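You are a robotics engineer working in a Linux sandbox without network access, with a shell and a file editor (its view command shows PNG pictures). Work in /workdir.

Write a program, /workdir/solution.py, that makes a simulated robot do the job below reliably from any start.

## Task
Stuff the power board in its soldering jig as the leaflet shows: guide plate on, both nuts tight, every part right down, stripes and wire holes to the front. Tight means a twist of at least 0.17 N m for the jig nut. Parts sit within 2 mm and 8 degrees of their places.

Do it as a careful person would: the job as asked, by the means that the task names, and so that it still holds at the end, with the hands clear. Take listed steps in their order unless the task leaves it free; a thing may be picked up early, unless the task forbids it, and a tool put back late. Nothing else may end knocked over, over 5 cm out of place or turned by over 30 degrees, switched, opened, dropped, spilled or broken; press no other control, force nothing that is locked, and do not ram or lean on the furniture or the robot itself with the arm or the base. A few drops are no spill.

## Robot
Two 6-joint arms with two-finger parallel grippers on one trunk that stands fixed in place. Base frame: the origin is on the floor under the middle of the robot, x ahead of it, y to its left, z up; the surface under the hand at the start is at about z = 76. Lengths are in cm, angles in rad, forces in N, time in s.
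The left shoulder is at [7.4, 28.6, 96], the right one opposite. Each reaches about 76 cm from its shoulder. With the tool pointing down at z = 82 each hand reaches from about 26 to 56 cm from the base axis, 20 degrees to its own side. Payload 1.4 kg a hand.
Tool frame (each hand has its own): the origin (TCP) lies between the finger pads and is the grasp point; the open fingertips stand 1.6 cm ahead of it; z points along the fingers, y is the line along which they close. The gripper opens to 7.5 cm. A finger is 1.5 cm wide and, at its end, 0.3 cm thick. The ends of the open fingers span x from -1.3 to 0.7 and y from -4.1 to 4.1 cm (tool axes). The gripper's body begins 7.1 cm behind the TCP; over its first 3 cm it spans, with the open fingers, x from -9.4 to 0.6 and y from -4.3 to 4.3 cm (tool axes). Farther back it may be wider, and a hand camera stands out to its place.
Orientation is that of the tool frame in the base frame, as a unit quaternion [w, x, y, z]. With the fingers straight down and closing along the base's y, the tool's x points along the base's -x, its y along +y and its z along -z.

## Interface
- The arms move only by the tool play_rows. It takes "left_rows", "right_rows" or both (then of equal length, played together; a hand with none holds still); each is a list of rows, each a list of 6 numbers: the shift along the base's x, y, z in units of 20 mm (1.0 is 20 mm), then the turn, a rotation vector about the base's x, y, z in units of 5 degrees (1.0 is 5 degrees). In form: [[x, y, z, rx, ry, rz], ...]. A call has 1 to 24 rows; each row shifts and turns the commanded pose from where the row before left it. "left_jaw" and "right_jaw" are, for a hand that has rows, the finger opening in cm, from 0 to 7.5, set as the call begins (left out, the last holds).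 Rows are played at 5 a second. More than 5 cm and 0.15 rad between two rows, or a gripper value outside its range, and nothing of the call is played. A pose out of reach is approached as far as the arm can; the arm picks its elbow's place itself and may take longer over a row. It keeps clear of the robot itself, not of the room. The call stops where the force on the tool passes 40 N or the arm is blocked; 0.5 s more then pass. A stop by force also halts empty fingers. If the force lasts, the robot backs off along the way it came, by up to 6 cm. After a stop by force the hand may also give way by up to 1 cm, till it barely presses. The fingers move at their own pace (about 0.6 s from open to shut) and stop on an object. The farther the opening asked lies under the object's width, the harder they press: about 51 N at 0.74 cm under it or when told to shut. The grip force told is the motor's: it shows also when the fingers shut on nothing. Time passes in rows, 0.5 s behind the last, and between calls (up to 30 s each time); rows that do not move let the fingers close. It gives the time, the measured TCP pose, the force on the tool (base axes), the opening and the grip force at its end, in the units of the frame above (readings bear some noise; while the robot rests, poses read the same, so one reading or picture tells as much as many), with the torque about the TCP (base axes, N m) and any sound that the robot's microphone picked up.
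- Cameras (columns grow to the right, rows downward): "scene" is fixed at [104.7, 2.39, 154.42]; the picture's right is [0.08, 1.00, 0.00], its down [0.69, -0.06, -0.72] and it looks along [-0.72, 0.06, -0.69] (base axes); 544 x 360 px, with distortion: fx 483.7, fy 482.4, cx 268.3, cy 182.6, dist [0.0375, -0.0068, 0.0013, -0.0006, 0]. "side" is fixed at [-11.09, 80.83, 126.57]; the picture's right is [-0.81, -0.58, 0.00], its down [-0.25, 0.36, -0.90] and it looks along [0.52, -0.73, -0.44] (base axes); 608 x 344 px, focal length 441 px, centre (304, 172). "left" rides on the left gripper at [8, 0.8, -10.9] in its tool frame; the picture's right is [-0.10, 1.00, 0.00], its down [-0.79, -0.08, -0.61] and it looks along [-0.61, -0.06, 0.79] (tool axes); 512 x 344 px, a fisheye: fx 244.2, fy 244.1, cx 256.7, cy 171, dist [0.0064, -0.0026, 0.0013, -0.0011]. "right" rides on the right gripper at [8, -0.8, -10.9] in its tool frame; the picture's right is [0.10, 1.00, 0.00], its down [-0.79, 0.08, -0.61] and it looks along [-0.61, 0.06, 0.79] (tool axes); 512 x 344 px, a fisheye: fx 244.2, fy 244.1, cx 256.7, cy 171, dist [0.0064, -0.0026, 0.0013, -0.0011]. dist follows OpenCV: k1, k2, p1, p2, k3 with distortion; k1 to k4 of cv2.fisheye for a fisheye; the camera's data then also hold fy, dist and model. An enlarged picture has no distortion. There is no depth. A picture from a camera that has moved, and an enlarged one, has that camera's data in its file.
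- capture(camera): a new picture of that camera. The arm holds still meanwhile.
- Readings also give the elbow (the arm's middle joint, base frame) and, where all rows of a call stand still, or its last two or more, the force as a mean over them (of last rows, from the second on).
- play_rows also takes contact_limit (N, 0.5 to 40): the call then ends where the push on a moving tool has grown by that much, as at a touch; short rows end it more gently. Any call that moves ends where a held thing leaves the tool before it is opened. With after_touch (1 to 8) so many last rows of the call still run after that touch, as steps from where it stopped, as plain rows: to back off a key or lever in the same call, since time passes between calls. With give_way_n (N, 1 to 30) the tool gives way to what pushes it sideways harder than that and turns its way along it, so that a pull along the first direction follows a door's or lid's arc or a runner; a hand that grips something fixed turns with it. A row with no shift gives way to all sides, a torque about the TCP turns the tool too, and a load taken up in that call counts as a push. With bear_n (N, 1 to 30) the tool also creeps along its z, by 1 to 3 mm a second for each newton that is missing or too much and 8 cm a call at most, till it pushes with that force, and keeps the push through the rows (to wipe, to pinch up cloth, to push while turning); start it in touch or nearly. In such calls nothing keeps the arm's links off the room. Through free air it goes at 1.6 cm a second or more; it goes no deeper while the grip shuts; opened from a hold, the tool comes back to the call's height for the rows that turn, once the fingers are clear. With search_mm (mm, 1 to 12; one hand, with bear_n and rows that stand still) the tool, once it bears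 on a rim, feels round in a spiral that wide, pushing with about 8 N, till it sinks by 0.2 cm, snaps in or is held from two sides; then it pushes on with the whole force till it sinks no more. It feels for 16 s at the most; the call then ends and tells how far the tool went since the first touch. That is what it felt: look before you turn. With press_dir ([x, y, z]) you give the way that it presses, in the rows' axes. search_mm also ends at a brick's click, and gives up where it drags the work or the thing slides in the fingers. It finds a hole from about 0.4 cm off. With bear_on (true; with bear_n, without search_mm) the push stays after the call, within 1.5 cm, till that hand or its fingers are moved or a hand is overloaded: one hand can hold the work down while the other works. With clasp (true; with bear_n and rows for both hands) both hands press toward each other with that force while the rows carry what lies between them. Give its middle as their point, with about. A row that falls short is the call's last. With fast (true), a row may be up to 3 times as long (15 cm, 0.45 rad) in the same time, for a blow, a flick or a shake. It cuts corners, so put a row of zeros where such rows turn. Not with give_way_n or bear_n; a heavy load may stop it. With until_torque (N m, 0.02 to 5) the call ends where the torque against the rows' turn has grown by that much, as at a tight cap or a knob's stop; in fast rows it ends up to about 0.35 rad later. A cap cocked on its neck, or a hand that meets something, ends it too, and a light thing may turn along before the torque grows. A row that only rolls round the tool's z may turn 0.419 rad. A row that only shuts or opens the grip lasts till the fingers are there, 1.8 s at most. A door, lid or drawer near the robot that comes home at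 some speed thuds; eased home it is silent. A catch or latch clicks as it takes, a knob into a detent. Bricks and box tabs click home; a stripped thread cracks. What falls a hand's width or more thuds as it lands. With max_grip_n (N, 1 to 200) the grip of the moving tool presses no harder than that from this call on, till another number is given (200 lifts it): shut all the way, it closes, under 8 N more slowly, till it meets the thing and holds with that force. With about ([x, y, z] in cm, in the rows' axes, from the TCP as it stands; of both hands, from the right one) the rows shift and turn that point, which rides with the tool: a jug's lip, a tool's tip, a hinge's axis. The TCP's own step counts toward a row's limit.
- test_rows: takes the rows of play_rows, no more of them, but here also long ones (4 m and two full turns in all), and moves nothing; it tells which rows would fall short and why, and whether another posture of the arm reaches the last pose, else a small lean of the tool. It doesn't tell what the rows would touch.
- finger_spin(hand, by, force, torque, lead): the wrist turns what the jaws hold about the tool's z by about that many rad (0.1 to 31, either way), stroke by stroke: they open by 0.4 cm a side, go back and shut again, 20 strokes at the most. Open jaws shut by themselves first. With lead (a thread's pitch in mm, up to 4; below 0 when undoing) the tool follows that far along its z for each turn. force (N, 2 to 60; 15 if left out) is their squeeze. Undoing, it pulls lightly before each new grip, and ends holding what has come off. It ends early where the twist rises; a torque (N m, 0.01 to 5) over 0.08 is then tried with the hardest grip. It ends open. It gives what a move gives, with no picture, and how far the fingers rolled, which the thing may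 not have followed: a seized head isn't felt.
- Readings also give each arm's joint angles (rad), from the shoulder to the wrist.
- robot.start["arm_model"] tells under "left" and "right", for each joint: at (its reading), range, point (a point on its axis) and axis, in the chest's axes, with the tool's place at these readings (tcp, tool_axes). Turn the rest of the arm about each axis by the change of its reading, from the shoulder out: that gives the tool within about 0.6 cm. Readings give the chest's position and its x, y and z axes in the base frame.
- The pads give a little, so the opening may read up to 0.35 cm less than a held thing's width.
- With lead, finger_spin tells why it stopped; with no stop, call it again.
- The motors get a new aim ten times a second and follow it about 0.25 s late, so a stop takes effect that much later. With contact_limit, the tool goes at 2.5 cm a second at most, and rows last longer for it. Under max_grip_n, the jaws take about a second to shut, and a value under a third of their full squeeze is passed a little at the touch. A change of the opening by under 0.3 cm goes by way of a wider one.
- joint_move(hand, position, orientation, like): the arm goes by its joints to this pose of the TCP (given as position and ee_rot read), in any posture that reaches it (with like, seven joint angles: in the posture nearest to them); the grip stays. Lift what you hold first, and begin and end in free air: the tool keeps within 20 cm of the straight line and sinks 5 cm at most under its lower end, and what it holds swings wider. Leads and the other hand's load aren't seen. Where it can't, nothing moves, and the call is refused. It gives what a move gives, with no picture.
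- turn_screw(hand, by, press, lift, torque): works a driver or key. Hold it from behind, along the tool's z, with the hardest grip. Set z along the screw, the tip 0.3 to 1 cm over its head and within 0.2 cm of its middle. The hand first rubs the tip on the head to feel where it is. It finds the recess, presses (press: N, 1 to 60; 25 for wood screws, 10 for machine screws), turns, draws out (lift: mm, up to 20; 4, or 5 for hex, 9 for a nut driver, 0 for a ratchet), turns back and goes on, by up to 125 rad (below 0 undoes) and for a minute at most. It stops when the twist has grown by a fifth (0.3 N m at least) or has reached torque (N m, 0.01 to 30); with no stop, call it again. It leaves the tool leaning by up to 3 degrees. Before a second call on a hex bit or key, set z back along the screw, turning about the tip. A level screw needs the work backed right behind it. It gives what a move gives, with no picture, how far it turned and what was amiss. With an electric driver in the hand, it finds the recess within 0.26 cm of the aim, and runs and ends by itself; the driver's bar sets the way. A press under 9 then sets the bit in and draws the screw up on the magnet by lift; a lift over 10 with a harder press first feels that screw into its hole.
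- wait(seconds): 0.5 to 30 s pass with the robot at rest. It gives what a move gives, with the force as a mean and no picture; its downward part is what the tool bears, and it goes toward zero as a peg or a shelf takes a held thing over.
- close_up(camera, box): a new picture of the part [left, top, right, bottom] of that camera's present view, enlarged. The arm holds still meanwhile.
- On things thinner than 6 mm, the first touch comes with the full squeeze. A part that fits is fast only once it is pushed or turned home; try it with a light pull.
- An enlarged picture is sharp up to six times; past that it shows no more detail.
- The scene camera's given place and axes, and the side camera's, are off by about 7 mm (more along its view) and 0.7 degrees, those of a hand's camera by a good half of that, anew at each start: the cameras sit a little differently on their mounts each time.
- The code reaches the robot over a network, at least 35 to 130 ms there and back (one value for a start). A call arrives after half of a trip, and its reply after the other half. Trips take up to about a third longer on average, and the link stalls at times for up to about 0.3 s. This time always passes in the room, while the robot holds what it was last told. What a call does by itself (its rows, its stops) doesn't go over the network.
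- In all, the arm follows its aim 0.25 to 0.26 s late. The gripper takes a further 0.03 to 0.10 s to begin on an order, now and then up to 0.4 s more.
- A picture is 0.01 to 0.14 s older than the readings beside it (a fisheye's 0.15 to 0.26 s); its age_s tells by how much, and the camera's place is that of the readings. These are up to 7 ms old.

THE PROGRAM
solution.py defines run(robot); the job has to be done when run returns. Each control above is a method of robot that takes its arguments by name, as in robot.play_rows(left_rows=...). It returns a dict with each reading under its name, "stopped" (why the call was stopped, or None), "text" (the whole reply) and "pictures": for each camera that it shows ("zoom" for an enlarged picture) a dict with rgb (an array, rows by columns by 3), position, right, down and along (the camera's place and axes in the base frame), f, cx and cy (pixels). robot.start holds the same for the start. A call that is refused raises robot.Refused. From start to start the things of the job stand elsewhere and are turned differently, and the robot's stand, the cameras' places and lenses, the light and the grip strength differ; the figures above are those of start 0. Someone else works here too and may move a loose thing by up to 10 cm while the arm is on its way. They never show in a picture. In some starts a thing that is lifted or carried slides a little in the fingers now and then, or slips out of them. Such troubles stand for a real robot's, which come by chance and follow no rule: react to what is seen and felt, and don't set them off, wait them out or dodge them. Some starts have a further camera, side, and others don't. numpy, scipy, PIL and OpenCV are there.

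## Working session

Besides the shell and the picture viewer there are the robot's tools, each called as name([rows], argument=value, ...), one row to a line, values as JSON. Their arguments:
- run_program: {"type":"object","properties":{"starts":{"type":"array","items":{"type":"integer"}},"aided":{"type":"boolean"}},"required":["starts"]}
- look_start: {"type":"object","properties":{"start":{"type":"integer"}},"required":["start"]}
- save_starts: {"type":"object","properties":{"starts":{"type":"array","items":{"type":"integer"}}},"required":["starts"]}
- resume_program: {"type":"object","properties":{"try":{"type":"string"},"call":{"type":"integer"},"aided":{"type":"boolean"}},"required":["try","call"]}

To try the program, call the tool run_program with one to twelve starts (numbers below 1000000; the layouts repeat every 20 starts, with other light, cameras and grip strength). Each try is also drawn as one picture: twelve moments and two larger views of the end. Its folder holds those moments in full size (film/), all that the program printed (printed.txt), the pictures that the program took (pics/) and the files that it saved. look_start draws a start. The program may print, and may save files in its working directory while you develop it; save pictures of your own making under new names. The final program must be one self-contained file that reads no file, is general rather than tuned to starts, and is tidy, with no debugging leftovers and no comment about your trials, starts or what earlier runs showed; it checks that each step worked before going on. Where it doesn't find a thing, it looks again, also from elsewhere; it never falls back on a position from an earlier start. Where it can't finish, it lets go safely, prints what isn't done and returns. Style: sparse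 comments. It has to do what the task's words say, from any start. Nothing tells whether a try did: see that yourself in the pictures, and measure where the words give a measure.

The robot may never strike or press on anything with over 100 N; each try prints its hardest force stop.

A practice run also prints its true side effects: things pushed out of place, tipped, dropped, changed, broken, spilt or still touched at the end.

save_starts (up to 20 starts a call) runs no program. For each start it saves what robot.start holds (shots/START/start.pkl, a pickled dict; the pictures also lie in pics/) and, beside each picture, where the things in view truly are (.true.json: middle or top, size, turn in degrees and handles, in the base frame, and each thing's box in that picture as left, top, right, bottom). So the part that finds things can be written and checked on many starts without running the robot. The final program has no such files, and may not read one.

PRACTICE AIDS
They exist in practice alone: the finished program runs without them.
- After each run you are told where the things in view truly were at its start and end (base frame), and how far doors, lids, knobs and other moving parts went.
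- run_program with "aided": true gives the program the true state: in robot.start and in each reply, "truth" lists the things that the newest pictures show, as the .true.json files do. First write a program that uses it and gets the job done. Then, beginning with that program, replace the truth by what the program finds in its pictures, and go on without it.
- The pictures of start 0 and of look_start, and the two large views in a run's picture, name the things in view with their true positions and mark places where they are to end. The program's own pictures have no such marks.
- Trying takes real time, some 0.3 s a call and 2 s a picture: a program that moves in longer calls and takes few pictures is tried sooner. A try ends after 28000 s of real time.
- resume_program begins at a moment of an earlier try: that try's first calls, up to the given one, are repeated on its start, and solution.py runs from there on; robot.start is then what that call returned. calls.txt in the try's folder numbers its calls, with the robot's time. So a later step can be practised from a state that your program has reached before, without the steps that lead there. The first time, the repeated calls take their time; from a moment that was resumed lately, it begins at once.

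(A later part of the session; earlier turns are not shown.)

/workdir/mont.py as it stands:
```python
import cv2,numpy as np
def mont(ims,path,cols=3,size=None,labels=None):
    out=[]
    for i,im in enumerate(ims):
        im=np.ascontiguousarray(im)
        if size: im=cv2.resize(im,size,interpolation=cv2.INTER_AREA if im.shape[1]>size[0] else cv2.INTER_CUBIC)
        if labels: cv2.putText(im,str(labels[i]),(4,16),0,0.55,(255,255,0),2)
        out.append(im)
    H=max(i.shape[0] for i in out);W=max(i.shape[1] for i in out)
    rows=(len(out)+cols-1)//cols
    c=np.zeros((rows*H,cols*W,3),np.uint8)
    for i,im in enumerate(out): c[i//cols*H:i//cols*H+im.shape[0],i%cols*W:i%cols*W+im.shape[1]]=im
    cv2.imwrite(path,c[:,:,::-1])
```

```bash
cd /workdir && cat src/d_job.py; cat harness.py build.py s1.py s2.py
```

```text
BENCH = 78.0
FINE = (0.05, 0.05, 0.25, 1.0, 1.0, 1.0)
FAIR = (0.12, 0.12, 0.2, 1.0, 1.0, 1.0)


def raised(T, height):
    return pose((0, 0, height)) @ T


def levelled(T):
    return pose(T[:3, 3], rz(yaw_of(T)))


def hold(point, yaw, lean):
    """A grasp in a thing's axes. At yaw 0 the fingers close along its length and the camera is at its front."""
    return pose(point, rz(90 + yaw) @ ry(-lean) @ DOWN)


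def match(view, thing, T, slack=1.0, tilt=None):
    """Refines the pose of a large thing that is within about slack cm of T. Gives None if it isn't there."""
    turn = 0.03 * slack + 0.005
    spread = np.r_[[slack] * 3, [tilt or turn] * 2, turn]
    reach = min(20.0, slack * view.f / T[2, 3])
    if reach > 5:
        T, _ = view.fit(T, thing.border, spread, np.geomspace(reach, 4, 4), view.contrast(*thing.colours) * 30)
    hidden = view.hidden.copy()
    for solid in thing.solids:
        view.hide(T, solid)
    T, share = view.fit(T, thing.edges, spread, (4, 2.5, 1.5, 1.5))
    view.hidden = hidden
    return T if share > 0.6 and view.points > 40 else None


def match_small(view, thing, T, slack, height=0.2, turn=0.002):
    """Refines the pose of a small thing whose tilt is known."""
    spread = (slack, slack, height, 0.002, 0.002, turn)
    reach = slack * view.f / T[2, 3]
    prior = T
    T, _ = view.fit(T, thing.border, spread, np.geomspace(reach, 3, 3), view.contrast(*thing.colours) * 30)
    T, share = view.fit(T, thing.edges, spread, (3, 2, 1.5), prior=prior)
    return T if share > 0.55 and view.points > 15 else None


class Job:
    def __init__(self, robot):
        self.robot = robot
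        self.left, self.right = Arm(robot, "left"), Arm(robot, "right")
        self.where = {}

    def lookout(self, arm, x, y, z, yaw=0.0):
        """Brings the hand over a place, leaning out as far as its reach needs."""
        for lean in range(0, 46, 3):
            T = pose((x, y, z), rz(yaw) @ ry(-lean) @ DOWN)
            if arm.reaches(T):
                return arm.go(T, step=3.5)
        raise Trouble("can't look at (%.0f, %.0f)" % (x, y))

    def learn(self, arm):
        side = 1 if arm is self.left else -1
        for x, y, jaw in ((38, 18, 4.5), (40, 10, 3.0), (36, 26, 5.0), (42, 18, 3.5)):
            arm.go(pose((x, side * y, 94), DOWN), step=3.5, jaw=jaw)
            if arm.learn_camera():
                return arm.grip(7.5)
        raise Trouble("can't make out the %s hand's fingers" % arm.side)

    def spot(self, arm, view, thing, centre, radius, yaws):
        """Scans a view for a large thing that lies level, and corrects the arm's tilt by it."""
        score, T = view.scan(view.world, centre[2], thing.colours, thing.stencil, yaws, centre, radius)
        if score < 0.2:
            return None
        fits = []
        for turn in (0, 180)[:1 + (np.ptp(yaws) > 180)]:
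            fit = match(view, thing, view.world @ T @ pose(R=rz(turn)), 2.0)
            if fit is not None:
                fits.append((view.points, fit))
        return self.level_by(arm, max(fits, key=lambda f: f[0])[1]) if fits else None

    def level_by(self, arm, seen):
        local = inv(arm.eye) @ seen
        T = arm.tool @ local
        if tilt_of(T) > 10:
            return None
        arm.is_at(pose(arm.tool[:3, 3], levelled(T)[:3, :3] @ local[:3, :3].T))
        return arm.tool @ local

    def search(self, arm, thing, yaws):
        side = 1 if arm is self.left else -1
        stations = [(38, 18), (38, 36), (38, 2), (30, 26), (30, 8), (42, 48), (44, 26)]
        stations.sort(key=lambda s: norm(arm.tool[:2, 3] - (s[0], side * s[1])))
        for x, y in stations:
            self.lookout(arm, x, side * y, 94)
            view = arm.look()
            T = self.spot(arm, view, thing, np.array([x + 5, side * y, BENCH]), 24, yaws)
            if T is not None:
                return T
        raise Trouble("can't find the " + thing.name)

    def square_up(self, arm, thing):
        """Learns the camera's twist about the vertical by seeing one fixed thing from two places."""
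        seen = []
        for across in (5, -5):
            x, y, z = self.where[thing][:3, 3]
            self.lookout(arm, x - 7, y + across, z + 11)
            T = self.spot(arm, arm.look(), thing, self.where[thing][:3, 3], 5, yaw_of(self.where[thing]) + np.arange(-9, 10, 3))
            if T is None:
                raise Trouble("lost sight of the " + thing.name)
            seen.append((arm.read[:3, 3], T @ inv(inv(arm.tool) @ T), inv(T) @ arm.tool))
        (a, _, a_local), (b, _, b_local) = seen
        read, local = b - a, b_local[:3, 3] - a_local[:3, 3]
        R = rz(np.degrees(np.arctan2(read[1], read[0]) - np.arctan2(local[1], local[0])))
        self.where[thing] = pose((a + b) / 2 - R @ (a_local[:3, 3] + b_local[:3, 3]) / 2, R)
        arm.fixes = []
        arm.is_at(self.where[thing] @ b_local)

    def anchor(self, arm, view, thing, slack=0.8, tilt=None):
        """Takes the arm's true pose from a thing whose place is known."""
        T = match(view, thing, view.world @ self.where[thing], slack, tilt)
        if T is None:
            return False
        arm.is_at(self.where[thing] @ inv(T) @ arm.eye)
        view.world = arm.eye @ inv(arm.tool)
        return True

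    def survey(self):
        for arm, thing in ((self.left, Jig), (self.right, Foam)):
            self.learn(arm)
            self.where[thing] = self.search(arm, thing, np.arange(-150, -29, 4))
            self.square_up(arm, thing)
        for thing in (Board, Plate):
            self.where[thing] = self.search(self.left, thing, np.arange(0, 360, 4))

    def sight(self, arm, thing, box=Arm.MIDDLE):
        """Looks again at a large loose thing, and says whether it is still near its place."""
        view, T = arm.look(box), self.where[thing]
        seen = match(view, thing, view.world @ T, 0.8)
        T = self.level_by(arm, seen) if seen is not None else self.spot(arm, view, thing, T[:3, 3], 14, np.arange(0, 360, 4))
        if T is None:
            arm.go(raised(arm.tool, max(0, 90 - arm.tool[2, 3])))
            T = self.search(arm, thing, np.arange(0, 360, 4))
        still = norm(gap(self.where[thing], T)[:3]) < 1.5
        self.where[thing] = T
        return still

    def lift_large(self, arm, thing, grasp, width):
        """Picks the board or the plate up by what stands on it, and gives its pose in the tool's axes."""
        for _ in range(4):
            arm.go(raised(arm.tool, max(0, 87 - arm.tool[2, 3])), raised(self.where[thing] @ grasp, 5), jaw=width + 2.4)
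            if not self.sight(arm, thing):
                continue
            arm.go(raised(self.where[thing] @ grasp, 2.2), step=1.5)
            if not self.sight(arm, thing):
                continue
            goal = self.where[thing] @ grasp
            arm.go(goal, step=0.8)
            arm.settle(goal, FAIR, tries=4)
            local = inv(arm.tool) @ self.where[thing]
            arm.grip(0)
            if abs(arm.opening - width) < 0.5:
                arm.go(raised(arm.tool, 7), step=1.2)
                return local
            arm.grip(width + 2.4)
        raise Trouble("can't pick up the " + thing.name)

    def in_hand(self, arm, view, thing, local):
        T = match(view, thing, arm.eye @ local, 0.5)
        if T is None:
            raise Trouble("the %s isn't in the hand" % thing.name)
        view.hide(T, thing.rim[:, :3], 4)
        for solid in thing.solids:
            view.hide(T, solid)
        return inv(arm.eye) @ T

    def line_up(self, arm, thing, local, hover, within):
        """Carries the board or the plate over the jig and lines it up just above where it will first touch."""
        for height in (4.5, 1.2, 0, 0, 0):
            goal = raised(hover, height) @ inv(local)
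            arm.go(goal, step=max(0.5, 0.5 * height))
            if height == 0:
                arm.settle(goal, within, local[:3, 3], 5)
            view = arm.look()
            local = self.in_hand(arm, view, thing, local)
            self.anchor(arm, view, Jig, 0.5, 0.001)
            if (np.abs(arm.miss(hover @ inv(local), local[:3, 3])) < 1.3 * np.array(within)).all():
                break
        return local

    def seat_board(self):
        arm = self.left
        local = self.lift_large(arm, Board, hold((0, 1.2, 2.7), 0, 6), 3.4)
        home = raised(self.where[Jig], -0.3)
        tipped = lambda y, z, angle: home @ pose((0, y - 6.5, z), rx(angle)) @ pose((0, 6.5, 0))
        local = self.line_up(arm, Board, local, tipped(0.3, 0.8, 2.5), (0.15, 0.08, 0.2, 0.5, 0.8, 0.4))
        for goal in (tipped(0.3, -0.2, 2.5), tipped(-0.8, -0.3, 2.0), tipped(-0.5, -0.6, -1)):
            arm.go(goal @ inv(local), step=0.3, free=False)
            say('board', gap(home, arm.tool @ local) * [1, 1, 1, 57, 57, 57])
            arm.look()
        arm.go(home @ inv(local), step=0.5, free=False)
        arm.grip(5.5)
        arm.go(raised(arm.tool, 5), step=1.2)
        view = arm.look()
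        B = match(view, Board, view.world @ home, 0.8)
        J = match(view, Jig, B @ pose((0, 0, 0.3)), 0.3)
        say('board in jig', gap(J, B) * [1, 1, 1, 57, 57, 57])
        self.where[Board] = home
        self.anchor(arm, view, Board)

    def fit_plate(self):
        arm = self.left
        local = self.lift_large(arm, Plate, hold((0, -2.0, 2.3), 0, 0), 3.0)
        home = raised(self.where[Jig], 0.4)
        local = self.line_up(arm, Plate, local, raised(home, 2.1), (0.06, 0.06, 0.15, 0.4, 0.8, 0.25))
        return local, home

    def find_small(self, view, thing, near, radius, yaw):
        """The places near a point, at its height, that show a small thing."""
        T = view.world @ pose(near, rz(yaw))
        border = thing.border(inv(T)[:3, 3])
        outward = np.c_[border[:, 4], -border[:, 3], np.zeros(len(border))]
        contrast = view.contrast(*thing.colours)
        count, _, stats, centres = cv2.connectedComponentsWithStats((cv2.GaussianBlur(contrast, (0, 0), 2) > 0).astype(np.uint8))
        found = []
        for area, centre in zip(stats[1:, 4], centres[1:]):
            p = view.on_plane(view.world, centre, near[2] - thing.size[2] / 2) + (0, 0, thing.size[2] / 2)
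            T = view.world @ pose(p, rz(yaw))
            expected = cv2.contourArea(cv2.convexHull(view.project(T, thing.solid).astype(np.float32)))
            if norm(p - near) < radius and 0.4 < area / expected < 1.5:
                T = match_small(view, thing, T, 0.6)
                if T is not None:
                    found.append(inv(view.world) @ T)
        return sorted(found, key=lambda T: norm(T[:3, 3] - near))


import pickle, time, base64, traceback, sys
np.set_printoptions(linewidth=200, suppress=True, precision=2)
class Dev:
    calls = 0; views = []; moves = []; clock = 0; n = 0; keep = True; t0 = time.time()
def say(*a): print('[%d %.0fs]' % (Dev.calls, Dev.clock), *a, file=open('log.txt', 'a'))
def tell(*a): say(*a); print('[%d %.0fs]' % (Dev.calls, Dev.clock), *a)
class Spy:
    def __init__(s, r): s._r = r; s.start = r.start; s.Refused = r.Refused
    def __getattr__(s, k):
        f = getattr(s._r, k)
        def g(**kw):
            r = f(**kw); Dev.calls += 1; Dev.clock = r.get('clock', Dev.clock)
            if 'truth' in r: Dev.truth = r['truth']
            if r.get('stopped') or k not in ('play_rows', 'close_up', 'capture') or 'bear_n' in kw or 'sound' in r['text']:
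                say(k, {a: b for a, b in kw.items() if 'rows' not in a}, [l for l in r['text'].split('\n') if not l.startswith(('left_', 'right_', 'chest', 'clock', 'left j', 'right j'))])
            return r
        return g
def flush():
    for v in Dev.views:
        im = v.rgb.copy()
        im[v.hidden > 0] = im[v.hidden > 0] * 0.8
        for T, e, share in v.marks:
            for u in v.project(T, e[:, :3]):
                if np.abs(u).max() < 3000: cv2.circle(im, (int(u[0] * 16), int(u[1] * 16)), 10, (255, 0, 255) if share > 0.6 else (255, 0, 0), -1, cv2.LINE_AA, 4)
        cv2.putText(im, '%d %s' % (v.call, ' '.join('%.2f' % m[2] for m in v.marks)), (4, 14), 0, 0.45, (255, 255, 0), 1)
        cv2.imwrite('o%04d.jpg' % v.call, im[:, :, ::-1])
        ok, png = cv2.imencode('.png', v.rgb)
        pickle.dump(dict(png=png, f=v.f, c=v.centre, marks=[(m[0], m[2]) for m in v.marks], **v.info), open('d%04d.pkl' % v.call, 'wb'))
    Dev.views = []
_look, _fit, _play = Arm.look, View.fit, Arm.play
def look(s, *a, **k):
    flush()
    v = _look(s, *a, **k); v.call = Dev.calls; v.marks = []
    v.info = dict(side=s.side, eye=s.eye, read=s.read, tool=s.tool, opening=s.opening, grey=s.grey, q=s.q)
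    Dev.views.append(v); return v
def fit(s, T, model, spread, reaches=(6, 3, 1.5), *a, **k):
    T, share = _fit(s, T, model, spread, reaches, *a, **k)
    if reaches[-1] < 3 and hasattr(s, 'marks'): s.marks.append((T, model(inv(T)[:3, 3]) if callable(model) else model, share))
    return T, share
def play(s, commands, *a, **k):
    q, c, b = s.q, s.command, s.band
    r = _play(s, commands, *a, **k)
    Dev.moves.append((Dev.calls, s.side, q, c, np.array(commands), s.q, b, k.get('free', True), s.read, s.reply.get(s.side + '_ft_force') + s.reply[s.side + '_position'] + s.reply[s.side + '_joint angles'], sys._getframe(1).f_code.co_name))
    return r
Arm.look, View.fit, Arm.play = look, fit, play
def show(T): return np.r_[T[:3, 3], np.degrees(rotvec(T[:3, :3]))]
def trace(cls, name, fmt):
    f = getattr(cls, name)
    def g(s, *a, **k):
        n = Dev.calls; r = f(s, *a, **k); say(name, fmt(s, a, k, r, Dev.calls - n)); return r
    setattr(cls, name, g)
trace(Arm, 'settle', lambda s, a, k, r, n: (bool(r), n, s.miss(a[0], a[2] if len(a) > 2 else k.get('point', (0, 0, 0)))))
trace(Arm, 'go', lambda s, a, k, r, n: (s.side, a[-1][:3, 3], 'miss', s.miss(a[-1], (0, 0, 0))))
trace(Arm, 'grip', lambda s, a, k, r, n: (a, s.opening, s.squeeze))
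trace(Arm, 'is_at', lambda s, a, k, r, n: (s.side, s.shift, np.degrees(s.twist)))
def checkpoint(job, name):
    flush()
    keep = job.robot
    job.robot = job.left.robot = job.right.robot = None
    state = dict(vars(job)); state['left'] = dict(vars(job.left), chain=vars(job.left.chain), reply=None); state['right'] = dict(vars(job.right), chain=vars(job.right.chain), reply=None)
    state['where'] = {getattr(k, '__name__', k): v for k, v in job.where.items()}
    pickle.dump((Dev.calls, state), open('cp_%s.pkl' % name, 'wb'))
    job.robot = job.left.robot = job.right.robot = keep
    say('CHECKPOINT', name, 'wall %.0f' % (time.time() - Dev.t0))
def restore(robot, blob):
    Dev.calls, state = pickle.loads(base64.b64decode(blob))
    job = Job.__new__(Job); vars(job).update(state); job.robot = robot
    job.where = {globals().get(k, k) if isinstance(k, str) else k: v for k, v in state['where'].items()}
    for side in ('left', 'right'):
        a = Arm.__new__(Arm); vars(a).update(state[side]); c = Chain.__new__(Chain); vars(c).update(a.chain); a.chain = c; a.robot = robot; setattr(job, side, a)
        if side + '_position' in robot.start: a.take(robot.start)
    return job
def run(robot):
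    robot = Spy(robot)
    job = restore(robot, STATE) if STATE else Job(robot)
    try:
        script(job)
    except Exception:
        traceback.print_exc(file=sys.stdout)
    flush()
    pickle.dump(Dev.moves, open('moves.pkl', 'wb'))
    tell('END wall %.0f' % (time.time() - Dev.t0))
import sys,glob,base64,pickle
src=''.join(open(f).read() for f in sorted(glob.glob('/workdir/src/*.py')))
if len(sys.argv)>1:
    blob=base64.b64encode(open(sys.argv[2],'rb').read()).decode() if len(sys.argv)>2 else ''
    if blob: print('call',pickle.load(open(sys.argv[2],'rb'))[0])
    src+=open('/workdir/harness.py').read()+'\nSTATE=%r\n'%blob+open(sys.argv[1]).read()
compile(src,'s','exec'); open('/workdir/solution.py','w').write(src)
def script(job):
    job.survey(); say({k.name:show(T) for k,T in job.where.items()}); checkpoint(job,'survey')
    job.seat_board(); checkpoint(job,'board')
    job.local,job.home=local,home=job.fit_plate(); checkpoint(job,'hover')
    arm=job.left
    st=lambda n: say(n,gap(home,arm.tool@local)*[1,1,1,57,57,57],arm.reply['left_ft_force'])
    st('hover')
    arm.go(raised(home,1.2)@inv(local),step=0.25,free=False); st('down')
    arm.look()
    if (arm.tool@local)[2,3]-home[2,3]>1.45:
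        arm.take(job.robot.play_rows(left_rows=[[0]*6]*3,bear_n=6,search_mm=4)); arm.forget_slack(); st('search')
        arm.look()
    arm.go(raised(home,-0.5)@inv(local),step=0.3,free=False); st('down')
    arm.look()
    arm.go(raised(arm.tool,0),step=0.3,free=False)
    arm.grip(5.0)
    arm.go(raised(arm.tool,5),step=1.2); arm.look(); checkpoint(job,'plate')
def script(job):
    job.where[Plate]=H=job.home
    rng=np.random.default_rng(2); log=[]
    for arm,sg in ((job.left,1),(job.right,-1)):
        arm.band+=arm.PLAY; n=0; P=[]
        while len(P)<36:
            p=(rng.uniform(35,53),rng.uniform(-12,22) if sg>0 else rng.uniform(-16,14),rng.uniform(85.5,88))
            T=pose(p,rz(rng.uniform(-120,120) if len(P)%2 else 0)@ry(-rng.uniform(0,30))@DOWN)
            if arm.reaches(T,0.12): P.append(T)
        P.sort(key=lambda T:round(yaw_of(T@pose(R=DOWN))/40)*100+T[1,3])
        for T in P:
            try:
                q=arm.chain.solve(arm.as_read(T),arm.chain.at)
                n=int(np.abs(q-arm.q).max()/0.1)+2
                path=np.linspace(arm.q,q,n)
                if min(arm.chain.forward(x)[0][2,3] for x in path)<84.5: continue
                arm.follow(path,rest=2)
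            except Trouble: continue
            v=arm.look([56,0,456,320]); S=match(v,Plate,v.world@H,2.0)
            if S is None:
                sc,G=v.scan(v.world,H[2,3],Plate.colours,Plate.stencil,yaw_of(H)+np.arange(-9,10,3),H[:3,3],5); S=match(v,Plate,v.world@G,2.0)
            if S is not None:
                t=H@inv(S)@arm.eye; log.append((arm.side,arm.q,arm.read,t,v.doubt,v.points)); arm.is_at(t)
        arm.go(raised(arm.tool,5)) if arm.reaches(raised(arm.tool,5)) else None
        q=arm.chain.solve(pose((33,28*sg,92),DOWN),arm.chain.at); arm.follow(np.linspace(arm.q,q,24))
    pickle.dump(log,open('err.pkl','wb')); tell(len(log))
```

View /workdir/start0/pics/000_scene.png

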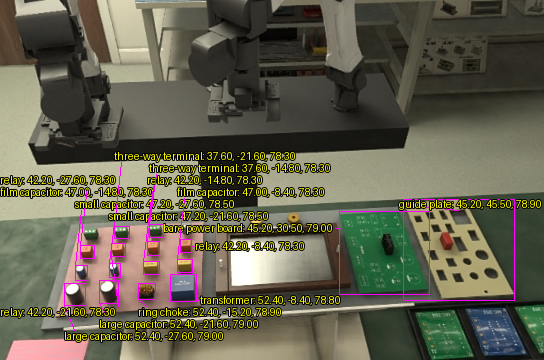

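```bash
cd /workdir && cat b6.py dev.py b1.py cl.py ov.py; ls runs; ls runs/011_start3 runs/015* | head -120
```

```text
exec(open('b1.py').read())
np.set_printoptions(precision=2)
st=pickle.load(open(f'runs/011_start3/cp_plate.pkl','rb'))[1]; H=st['home']
D={'left':[],'right':[]}
for f in sorted(glob.glob('runs/015_start3/d0*.pkl')):
    d=pickle.load(open(f,'rb'))
    if d['marks'] and d['marks'][-1][1]>0.85: D[d['side']].append((d['q'],d['read'],H@inv(d['marks'][-1][0])@d['eye']))
pickle.dump(D,open('err3.pkl','wb'))
for side in D:
    ch=Chain.__new__(Chain); vars(ch).update(st[side]['chain']); L=D[side]; print(side,len(L))
    def res(x,mode):
        o=[]
        for q,read,T in L:
            dq=x[:6].copy()
            if 'scale' in mode: dq+=x[18:24]*(q-L[0][0])
            F=nudge(x[6:12]*([1,1,1,1,1,1] if 'base' in mode else [1,1,1,0,0,1]))@ch.forward(q+dq)[0]@nudge(x[12:18]*('tool' in mode))
            o.append(np.r_[T[:3,3]-F[:3,3],np.degrees(rotvec(T[:3,:3]@F[:3,:3].T))])
        return np.array(o)
    print('raw',res(np.zeros(24),'').std(0))
    for mode in ('','base','tool','scale','base tool','base tool scale'):
        r=least_squares(lambda x:np.r_[(res(x,mode)/[.08,.08,.08,.2,.2,.2]).ravel(),x/np.r_[[.1]*6,1,1,1,.03,.03,.03,.3,.3,.3,.02,.02,.02,[.03]*6]],np.zeros(24))
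        print('%-16s'%mode,res(r.x,mode).std(0),(r.x[:6]*1e3).round(),r.x[6:9],(r.x[9:12]*1e3).round(),r.x[12:15],(r.x[15:]*1e3).round())
import glob,pickle,sys,time
from mont import mont
for f in sorted(glob.glob('/workdir/src/*.py')):
    exec(compile(open(f).read(),f,'exec'))
np.set_printoptions(linewidth=200,suppress=True,precision=3)
from scipy.optimize import least_squares
def camT(p): return pose(p['position'],Rotation.from_matrix(np.c_[p['right'],p['down'],p['along']]).as_matrix())
def qR(q): return Rotation.from_quat([q[1],q[2],q[3],q[0]]).as_matrix()
def load(path):
    log=pickle.load(open(path,'rb'))
    return dict((n,dict(r['pictures']['zoom'],hand=h,read=a)) for n,h,a,r in log if 'zoom' in r['pictures'])
def draw(v,T,X,scale=1,col=(255,0,255),im=None,r=1):
    if im is None: im=cv2.resize(v.rgb,None,fx=scale,fy=scale,interpolation=cv2.INTER_CUBIC)
    for u in (v.project(T,np.asarray(X)[:,:3])+0.5)*scale-0.5:
        if np.abs(u).max()<5000: cv2.circle(im,(int(u[0]*16),int(u[1]*16)),int(16*r),col,-1,cv2.LINE_AA,4)
    return im
def getview(p,TE,w=7.5):
    v=View(p)
    X=[(0.85,sg*(w/2+y),z) for sg in (-1,1) for y,z in ((0.9,-3.5),(0.9,-4),(1.2,-4),(1.0,-4.5),(1.4,-4.5),(0.7,-3))]
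    f=np.median(v.sample(v.project(TE,np.array(X,float))),0)
    for sg in (-1,1):
        for h in FINGER_HULLS: v.hide(TE,(np.array(h)+(0,w/2,0))*(1,sg,1))
    v.hide(TE,GRIPPER_BODY)
    v.balance(f); return v
COL={'grey':(150,150,160),'black':(0,0,0),'bench':(30,70,50),'green':(0,200,80),'khaki':(220,210,140),'brown':(120,60,30),'pink':(255,160,190),'red':(255,0,0),'orange':(255,130,0),'yellow':(255,255,0),'blue':(0,60,255)}
def labim(v):
    im=np.array([COL[n] for n,_ in PALETTE],np.uint8)[v.labels]; im[v.hidden>0]=(v.rgb[v.hidden>0]//2+100); return im
def data009():
    L={s:load(f'runs/009_start{s}/log.pkl') for s in range(1,9)}
    P,TE,E=pickle.load(open('fing.pkl','rb'))
    for k in TE: TE[k]=TE[k]@pose((0.1,0,-0.07))
    V={}
    for s in L:
        G={h:getview(L[s][n],TE[s,h]).grey for h,n in (('left','surveyL_0'),('right','surveyR_0'))}
        for n,p in L[s].items():
            if n[:2] in('fL','fR'): continue
            h=p['hand'];v=getview(p,TE[s,h]); v.balance(G[h]); v.hand=h; v.eye=TE[s,h]; a=p['read']
            v.tool=pose(a[h+'_position'],qR(a[h+'_ee_rot'])); v.q=np.array(a[h+'_joint angles'])[[0,1,3,4,5,6]]
            v.W=TE[s,h]@inv(v.tool); V[s,n[:-2]]=v
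    return V
def fixed_outline(x,y,w,h,z,n,m,sign=0):
    c=corners(x,y,w,h,z); return np.vstack([line(c[i-1],c[i],n if i%2 else m,sign) for i in range(4)])
def wm(T,f,eye): return moved(T,f(apply(inv(T),eye)))
def bundle(V,Ts,model,par,names,reaches,fixpose=False):
    keys=list(Ts)
    for reach in reaches:
        rowsJ=[];rowsr=[];N=len(names)+6*len(keys)
        for j,k in enumerate(keys):
            v=V[k];T=Ts[k];eye=inv(T)[:3,3];m=model(par,eye,k);f,n,seen,good=v.find_edges(T,m,reach)
            r0=((v.project(T,m[:,:3])-f)*n).sum(1); J=np.zeros((len(m),N))
            for i,a in enumerate(names):
                m2=model(dict(par,**{a:par[a]+1e-5}),eye,k)
                if len(m2)==len(m): J[:,i]=np.clip((((v.project(T,m2[:,:3])-f)*n).sum(1)-r0)/1e-5,-200,200)
            if not fixpose:
              for i in range(6): J[:,len(names)+6*j+i]=(((v.project(T@nudge(np.eye(6)[i]*1e-6),m[:,:3])-f)*n).sum(1)-r0)/1e-6
            rowsJ.append(J[good]);rowsr.append(r0[good])
        J=np.vstack(rowsJ);r=np.concatenate(rowsr);x=np.zeros(N)
        for _ in range(6):
            e=r+J@x;w=1/(1+(e/max(.4,reach/4))**2); x=-np.linalg.solve(J.T@(J*w[:,None])+np.eye(N)*10,J.T@(w*r))
        for i,a in enumerate(names): par[a]=float(par[a]+x[i])
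        for j,k in enumerate(keys): Ts[k]=Ts[k]@nudge(x[len(names)+6*j:][:6])
        print(reach,np.median(np.abs(e)).round(3),(np.abs(e)<1).mean().round(3))
    print({k:round(v,3) for k,v in par.items()})
def rectify(v,T,z,x0,x1,y0,y1,s,gamma=0.7,grid=True):
    xs,ys=np.meshgrid(np.arange(x0,x1,1/s),np.arange(y1,y0,-1/s))
    u=v.project(T,np.dstack([xs,ys,xs*0+z])).astype(np.float32)
    im=cv2.remap(np.clip((v.rgb/255.)**gamma*265,0,255).astype(np.uint8),u[...,0],u[...,1],cv2.INTER_CUBIC)
    if grid:
        for x in range(int(np.ceil(x0)),int(x1)+1):
            for y in range(int(np.ceil(y0)),int(y1)+1): cv2.circle(im,(int(round((x-x0)*s)),int(round((y1-y)*s))),1,(0,255,255),-1)
            cv2.putText(im,str(x),(int((x-x0)*s)-8,12),0,.35,(255,255,0))
        for y in range(int(np.ceil(y0)),int(y1)+1): cv2.putText(im,str(y),(2,int((y1-y)*s)+4),0,.35,(255,255,0))
    return im
exec(open('dev.py').read())
def dview(run,n):
    d=pickle.load(open(glob.glob(f'runs/{run}*/d{n:04d}.pkl')[0],'rb'))
    v=View(dict(rgb=cv2.imdecode(d['png'],1),f=d['f'],cx=d['c'][0],cy=d['c'][1])); v.d=d
    v.world=d['eye']@inv(d['tool'])
    for way, hull in itertools.product((-1, 1), FINGER_HULLS):
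        v.hide(d['eye'], (np.array(hull) + (0, d['opening'] / 2, 0)) * (1, way, 1))
    v.hide(d['eye'], GRIPPER_BODY)
    if d['grey'] is not None: v.balance(d['grey'])
    return v
import sys,re,glob
f=glob.glob('runs/'+sys.argv[1]+'/log.txt') or glob.glob('runs/'+sys.argv[1]+'/printed.txt')
a,b=int(sys.argv[2]),int(sys.argv[3]); pat=sys.argv[4] if len(sys.argv)>4 else ''
n=0
for l in open(f[0]):
    m=re.match(r'\[(\d+) ',l)
    if m: n=int(m[1])
    if a<=n<=b and re.search(pat,l): print(re.sub(r' +',' ',re.sub(r"array|[(),']",'',l)).replace('[ ','[').rstrip()[:220])
import sys,glob,cv2,re
from mont import mont
d=sys.argv[1]; a,b=int(sys.argv[2]),int(sys.argv[3]); cols=int(sys.argv[4]) if len(sys.argv)>4 else 4
fs=[f for f in sorted(glob.glob(f'runs/{d}*/o*.jpg')) if a<=int(f[-8:-4])<=b]
ims=[cv2.imread(f)[:,:,::-1] for f in fs]
if cols>3: ims=[cv2.resize(i,None,fx=1600/cols/512,fy=1600/cols/512,interpolation=cv2.INTER_AREA) for i in ims]
mont(ims,'v/a.png',cols); print(len(fs))
002_start11
003_start0
004_start0
005_start0
006_start0
007_start0
008_start0
009_start1
009_start2
009_start3
009_start4
009_start5
009_start6
009_start7
009_start8
010_start0
011_start0
011_start1
011_start2
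011_start3
012_start3
013_start3
014_start3
015_start3
runs/011_start3:
calls.txt
cp_board.pkl
cp_hover.pkl
cp_plate.pkl
cp_survey.pkl
d0002.pkl
d0004.pkl
d0007.pkl
d0009.pkl
d0011.pkl
d0013.pkl
d0016.pkl
d0018.pkl
d0020.pkl
d0022.pkl
d0024.pkl
d0026.pkl
d0028.pkl
d0030.pkl
d0032.pkl
d0034.pkl
d0036.pkl
d0042.pkl
d0044.pkl
d0046.pkl
d0048.pkl
d0050.pkl
d0052.pkl
d0056.pkl
d0058.pkl
d0060.pkl
d0065.pkl
d0067.pkl
d0072.pkl
d0079.pkl
d0084.pkl
d0086.pkl
d0088.pkl
d0090.pkl
d0094.pkl
film
film.png
moves.pkl
o0002.jpg
o0004.jpg
o0007.jpg
o0009.jpg
o0011.jpg
o0013.jpg
o0016.jpg
o0018.jpg
o0020.jpg
o0022.jpg
o0024.jpg
o0026.jpg
o0028.jpg
o0030.jpg
o0032.jpg
o0034.jpg
o0036.jpg
o0042.jpg
o0044.jpg
o0046.jpg
o0048.jpg
o0050.jpg
o0052.jpg
o0056.jpg
o0058.jpg
o0060.jpg
o0065.jpg
o0067.jpg
o0072.jpg
o0079.jpg
o0084.jpg
o0086.jpg
o0088.jpg
o0090.jpg
o0094.jpg
pics
printed.txt
solution.py

runs/015_start3:
calls.txt
d0096.pkl
d0098.pkl
d0100.pkl
d0102.pkl
d0104.pkl
d0106.pkl
d0108.pkl
d0110.pkl
d0112.pkl
d0114.pkl
d0116.pkl
d0118.pkl
d0120.pkl
d0122.pkl
d0124.pkl
d0126.pkl
d0128.pkl
d0130.pkl
d0132.pkl
d0134.pkl
d0136.pkl
d0138.pkl
d0140.pkl
d0142.pkl
d0144.pkl
d0146.pkl
d0148.pkl
d0150.pkl
d0152.pkl
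d0154.pkl
d0156.pkl
d0158.pkl
d0160.pkl
d0162.pkl
d0164.pkl
```

```bash
cd /workdir && python ov.py 014_start3 0 400 4; python cl.py 014_start3 90 400 | head -60; cp v/a.png v/b.png; python ov.py 011_start3 11 20 3
```

```text
13
[95 117s] go left [44. 11. 86.] miss [-0.14 -0.23 0.13 -0.11 0.38 0.01]
[96 117s] is_at left [0.21 -0.11 0.05] [-2.55 3.14 2.47]
[97 119s] go left [35.96 13.4 82.31] miss [0.16 0.07 -0.21 0.1 -0.23 -0.14]
[98 119s] is_at left [0.04 0.12 0.02] [-2.6 3.15 2.51]
[98 119s] nut [-3.95 -10.67 -1.33 -0. -0. 0. ]
[99 120s] go left [35.88 13.41 80.61] miss [0. -0.08 0.1 -0.18 -0.09 -0.06]
[100 120s] is_at left [0.1 0.13 0.06] [-2.29 2.82 2.82]
[100 120s] nut [-3.95 -10.73 -1.33 -0. -0. 0. ]
[101 122s] go left [35.82 13.41 79.31] miss [0.04 -0.05 0.06 0.21 0.35 0.02]
[101 122s] settle True 0 [0.04 -0.05 0.06 0.21 0.35 0.02]
[103 124s] grip 0 2.4 51.9
[104 126s] go left [35.74 13.45 85.19] miss [-0.16 0.27 -0.04 0.16 0.34 0.39]
[105 126s] local [-0.03 -0.04 0.79 126.98 -127.02 -0.17] [-0.01 -0. 0.72 126.98 -127.03 -0.16]
[106 128s] go left [46.78 20.51 84.71] miss [0.11 0.11 -0.03 -0.06 0.18 -0.42]
[107 128s] is_at left [0.47 -0.56 0.08] [-2.63 2.92 2.39]
[107 128s] over [0.56 0.17 3.07 0.38 -0.05 0.34]
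[108 130s] go left [46.78 20.51 83.41] miss [-0.09 -0. 0.05 0.01 0.11 0.13]
[109 131s] settle True 1 [0.03 -0.01 0.03 -0.04 -0.17 -0.14]
[110 131s] is_at left [0.36 -0.55 0.02] [-2.55 3.05 2.27]
[110 131s] over [-0.01 -0.14 1.6 -0.29 0.13 0.03]
[111 132s] go left [46.78 20.51 83.41] miss [-0.34 0.11 -0.42 -0.01 0.44 -0.29]
[115 136s] settle False 4 [0.04 -0.01 0.11 -0.29 -1.13 0.18]
[116 136s] is_at left [0.44 -0.59 0.05] [-2.57 2.93 2.56]
[116 136s] over [0.02 0.04 1.62 -1.02 0.22 0.11]
[117 138s] go left [46.78 20.51 83.41] miss [-0.09 0.01 0.21 -0.15 -0.48 0.21]
[121 142s] settle False 4 [-0.12 0.03 -0.13 -0.1 -0.14 0.08]
[122 142s] is_at left [0.33 -0.57 -0.01] [-2.68 3.11 2.29]
[122 142s] over [0.01 0.01 1.77 -0.33 0. -0.35]
[122 142s] CHECKPOINT nutover wall 63
[123 144s] go left [46.78 20.51 82.31] miss [0.08 -0.01 -0.26 0.06 0.12 0.33]
[124 144s] is_at left [0.32 -0.61 0.09] [-2.81 3. 2.48]
[124 144s] down [0.03 -0.08 0.96 0.2 -0.19 -0.14] None 2.4 [0.4 -0.6 5.6]
[125 144s] CHECKPOINT nutdown wall 74
[126 206s] finger_spin {hand: left by: 6.3 force: 15 torque: 0.25 lead: 1} [fingers rolled: 1.955 strokes: 4 stopped: the grip shut on nothing]
[127 206s] is_at left [0.25 0.02 -0.2 ] [-1.65 2.15 1.87]
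[127 206s] spun [0.46 1.04 -0.97 -0.21 1.95 -134.72] None 5.73 [-3.5 2.2 5.8]
[128 206s] END wall 240
5
```

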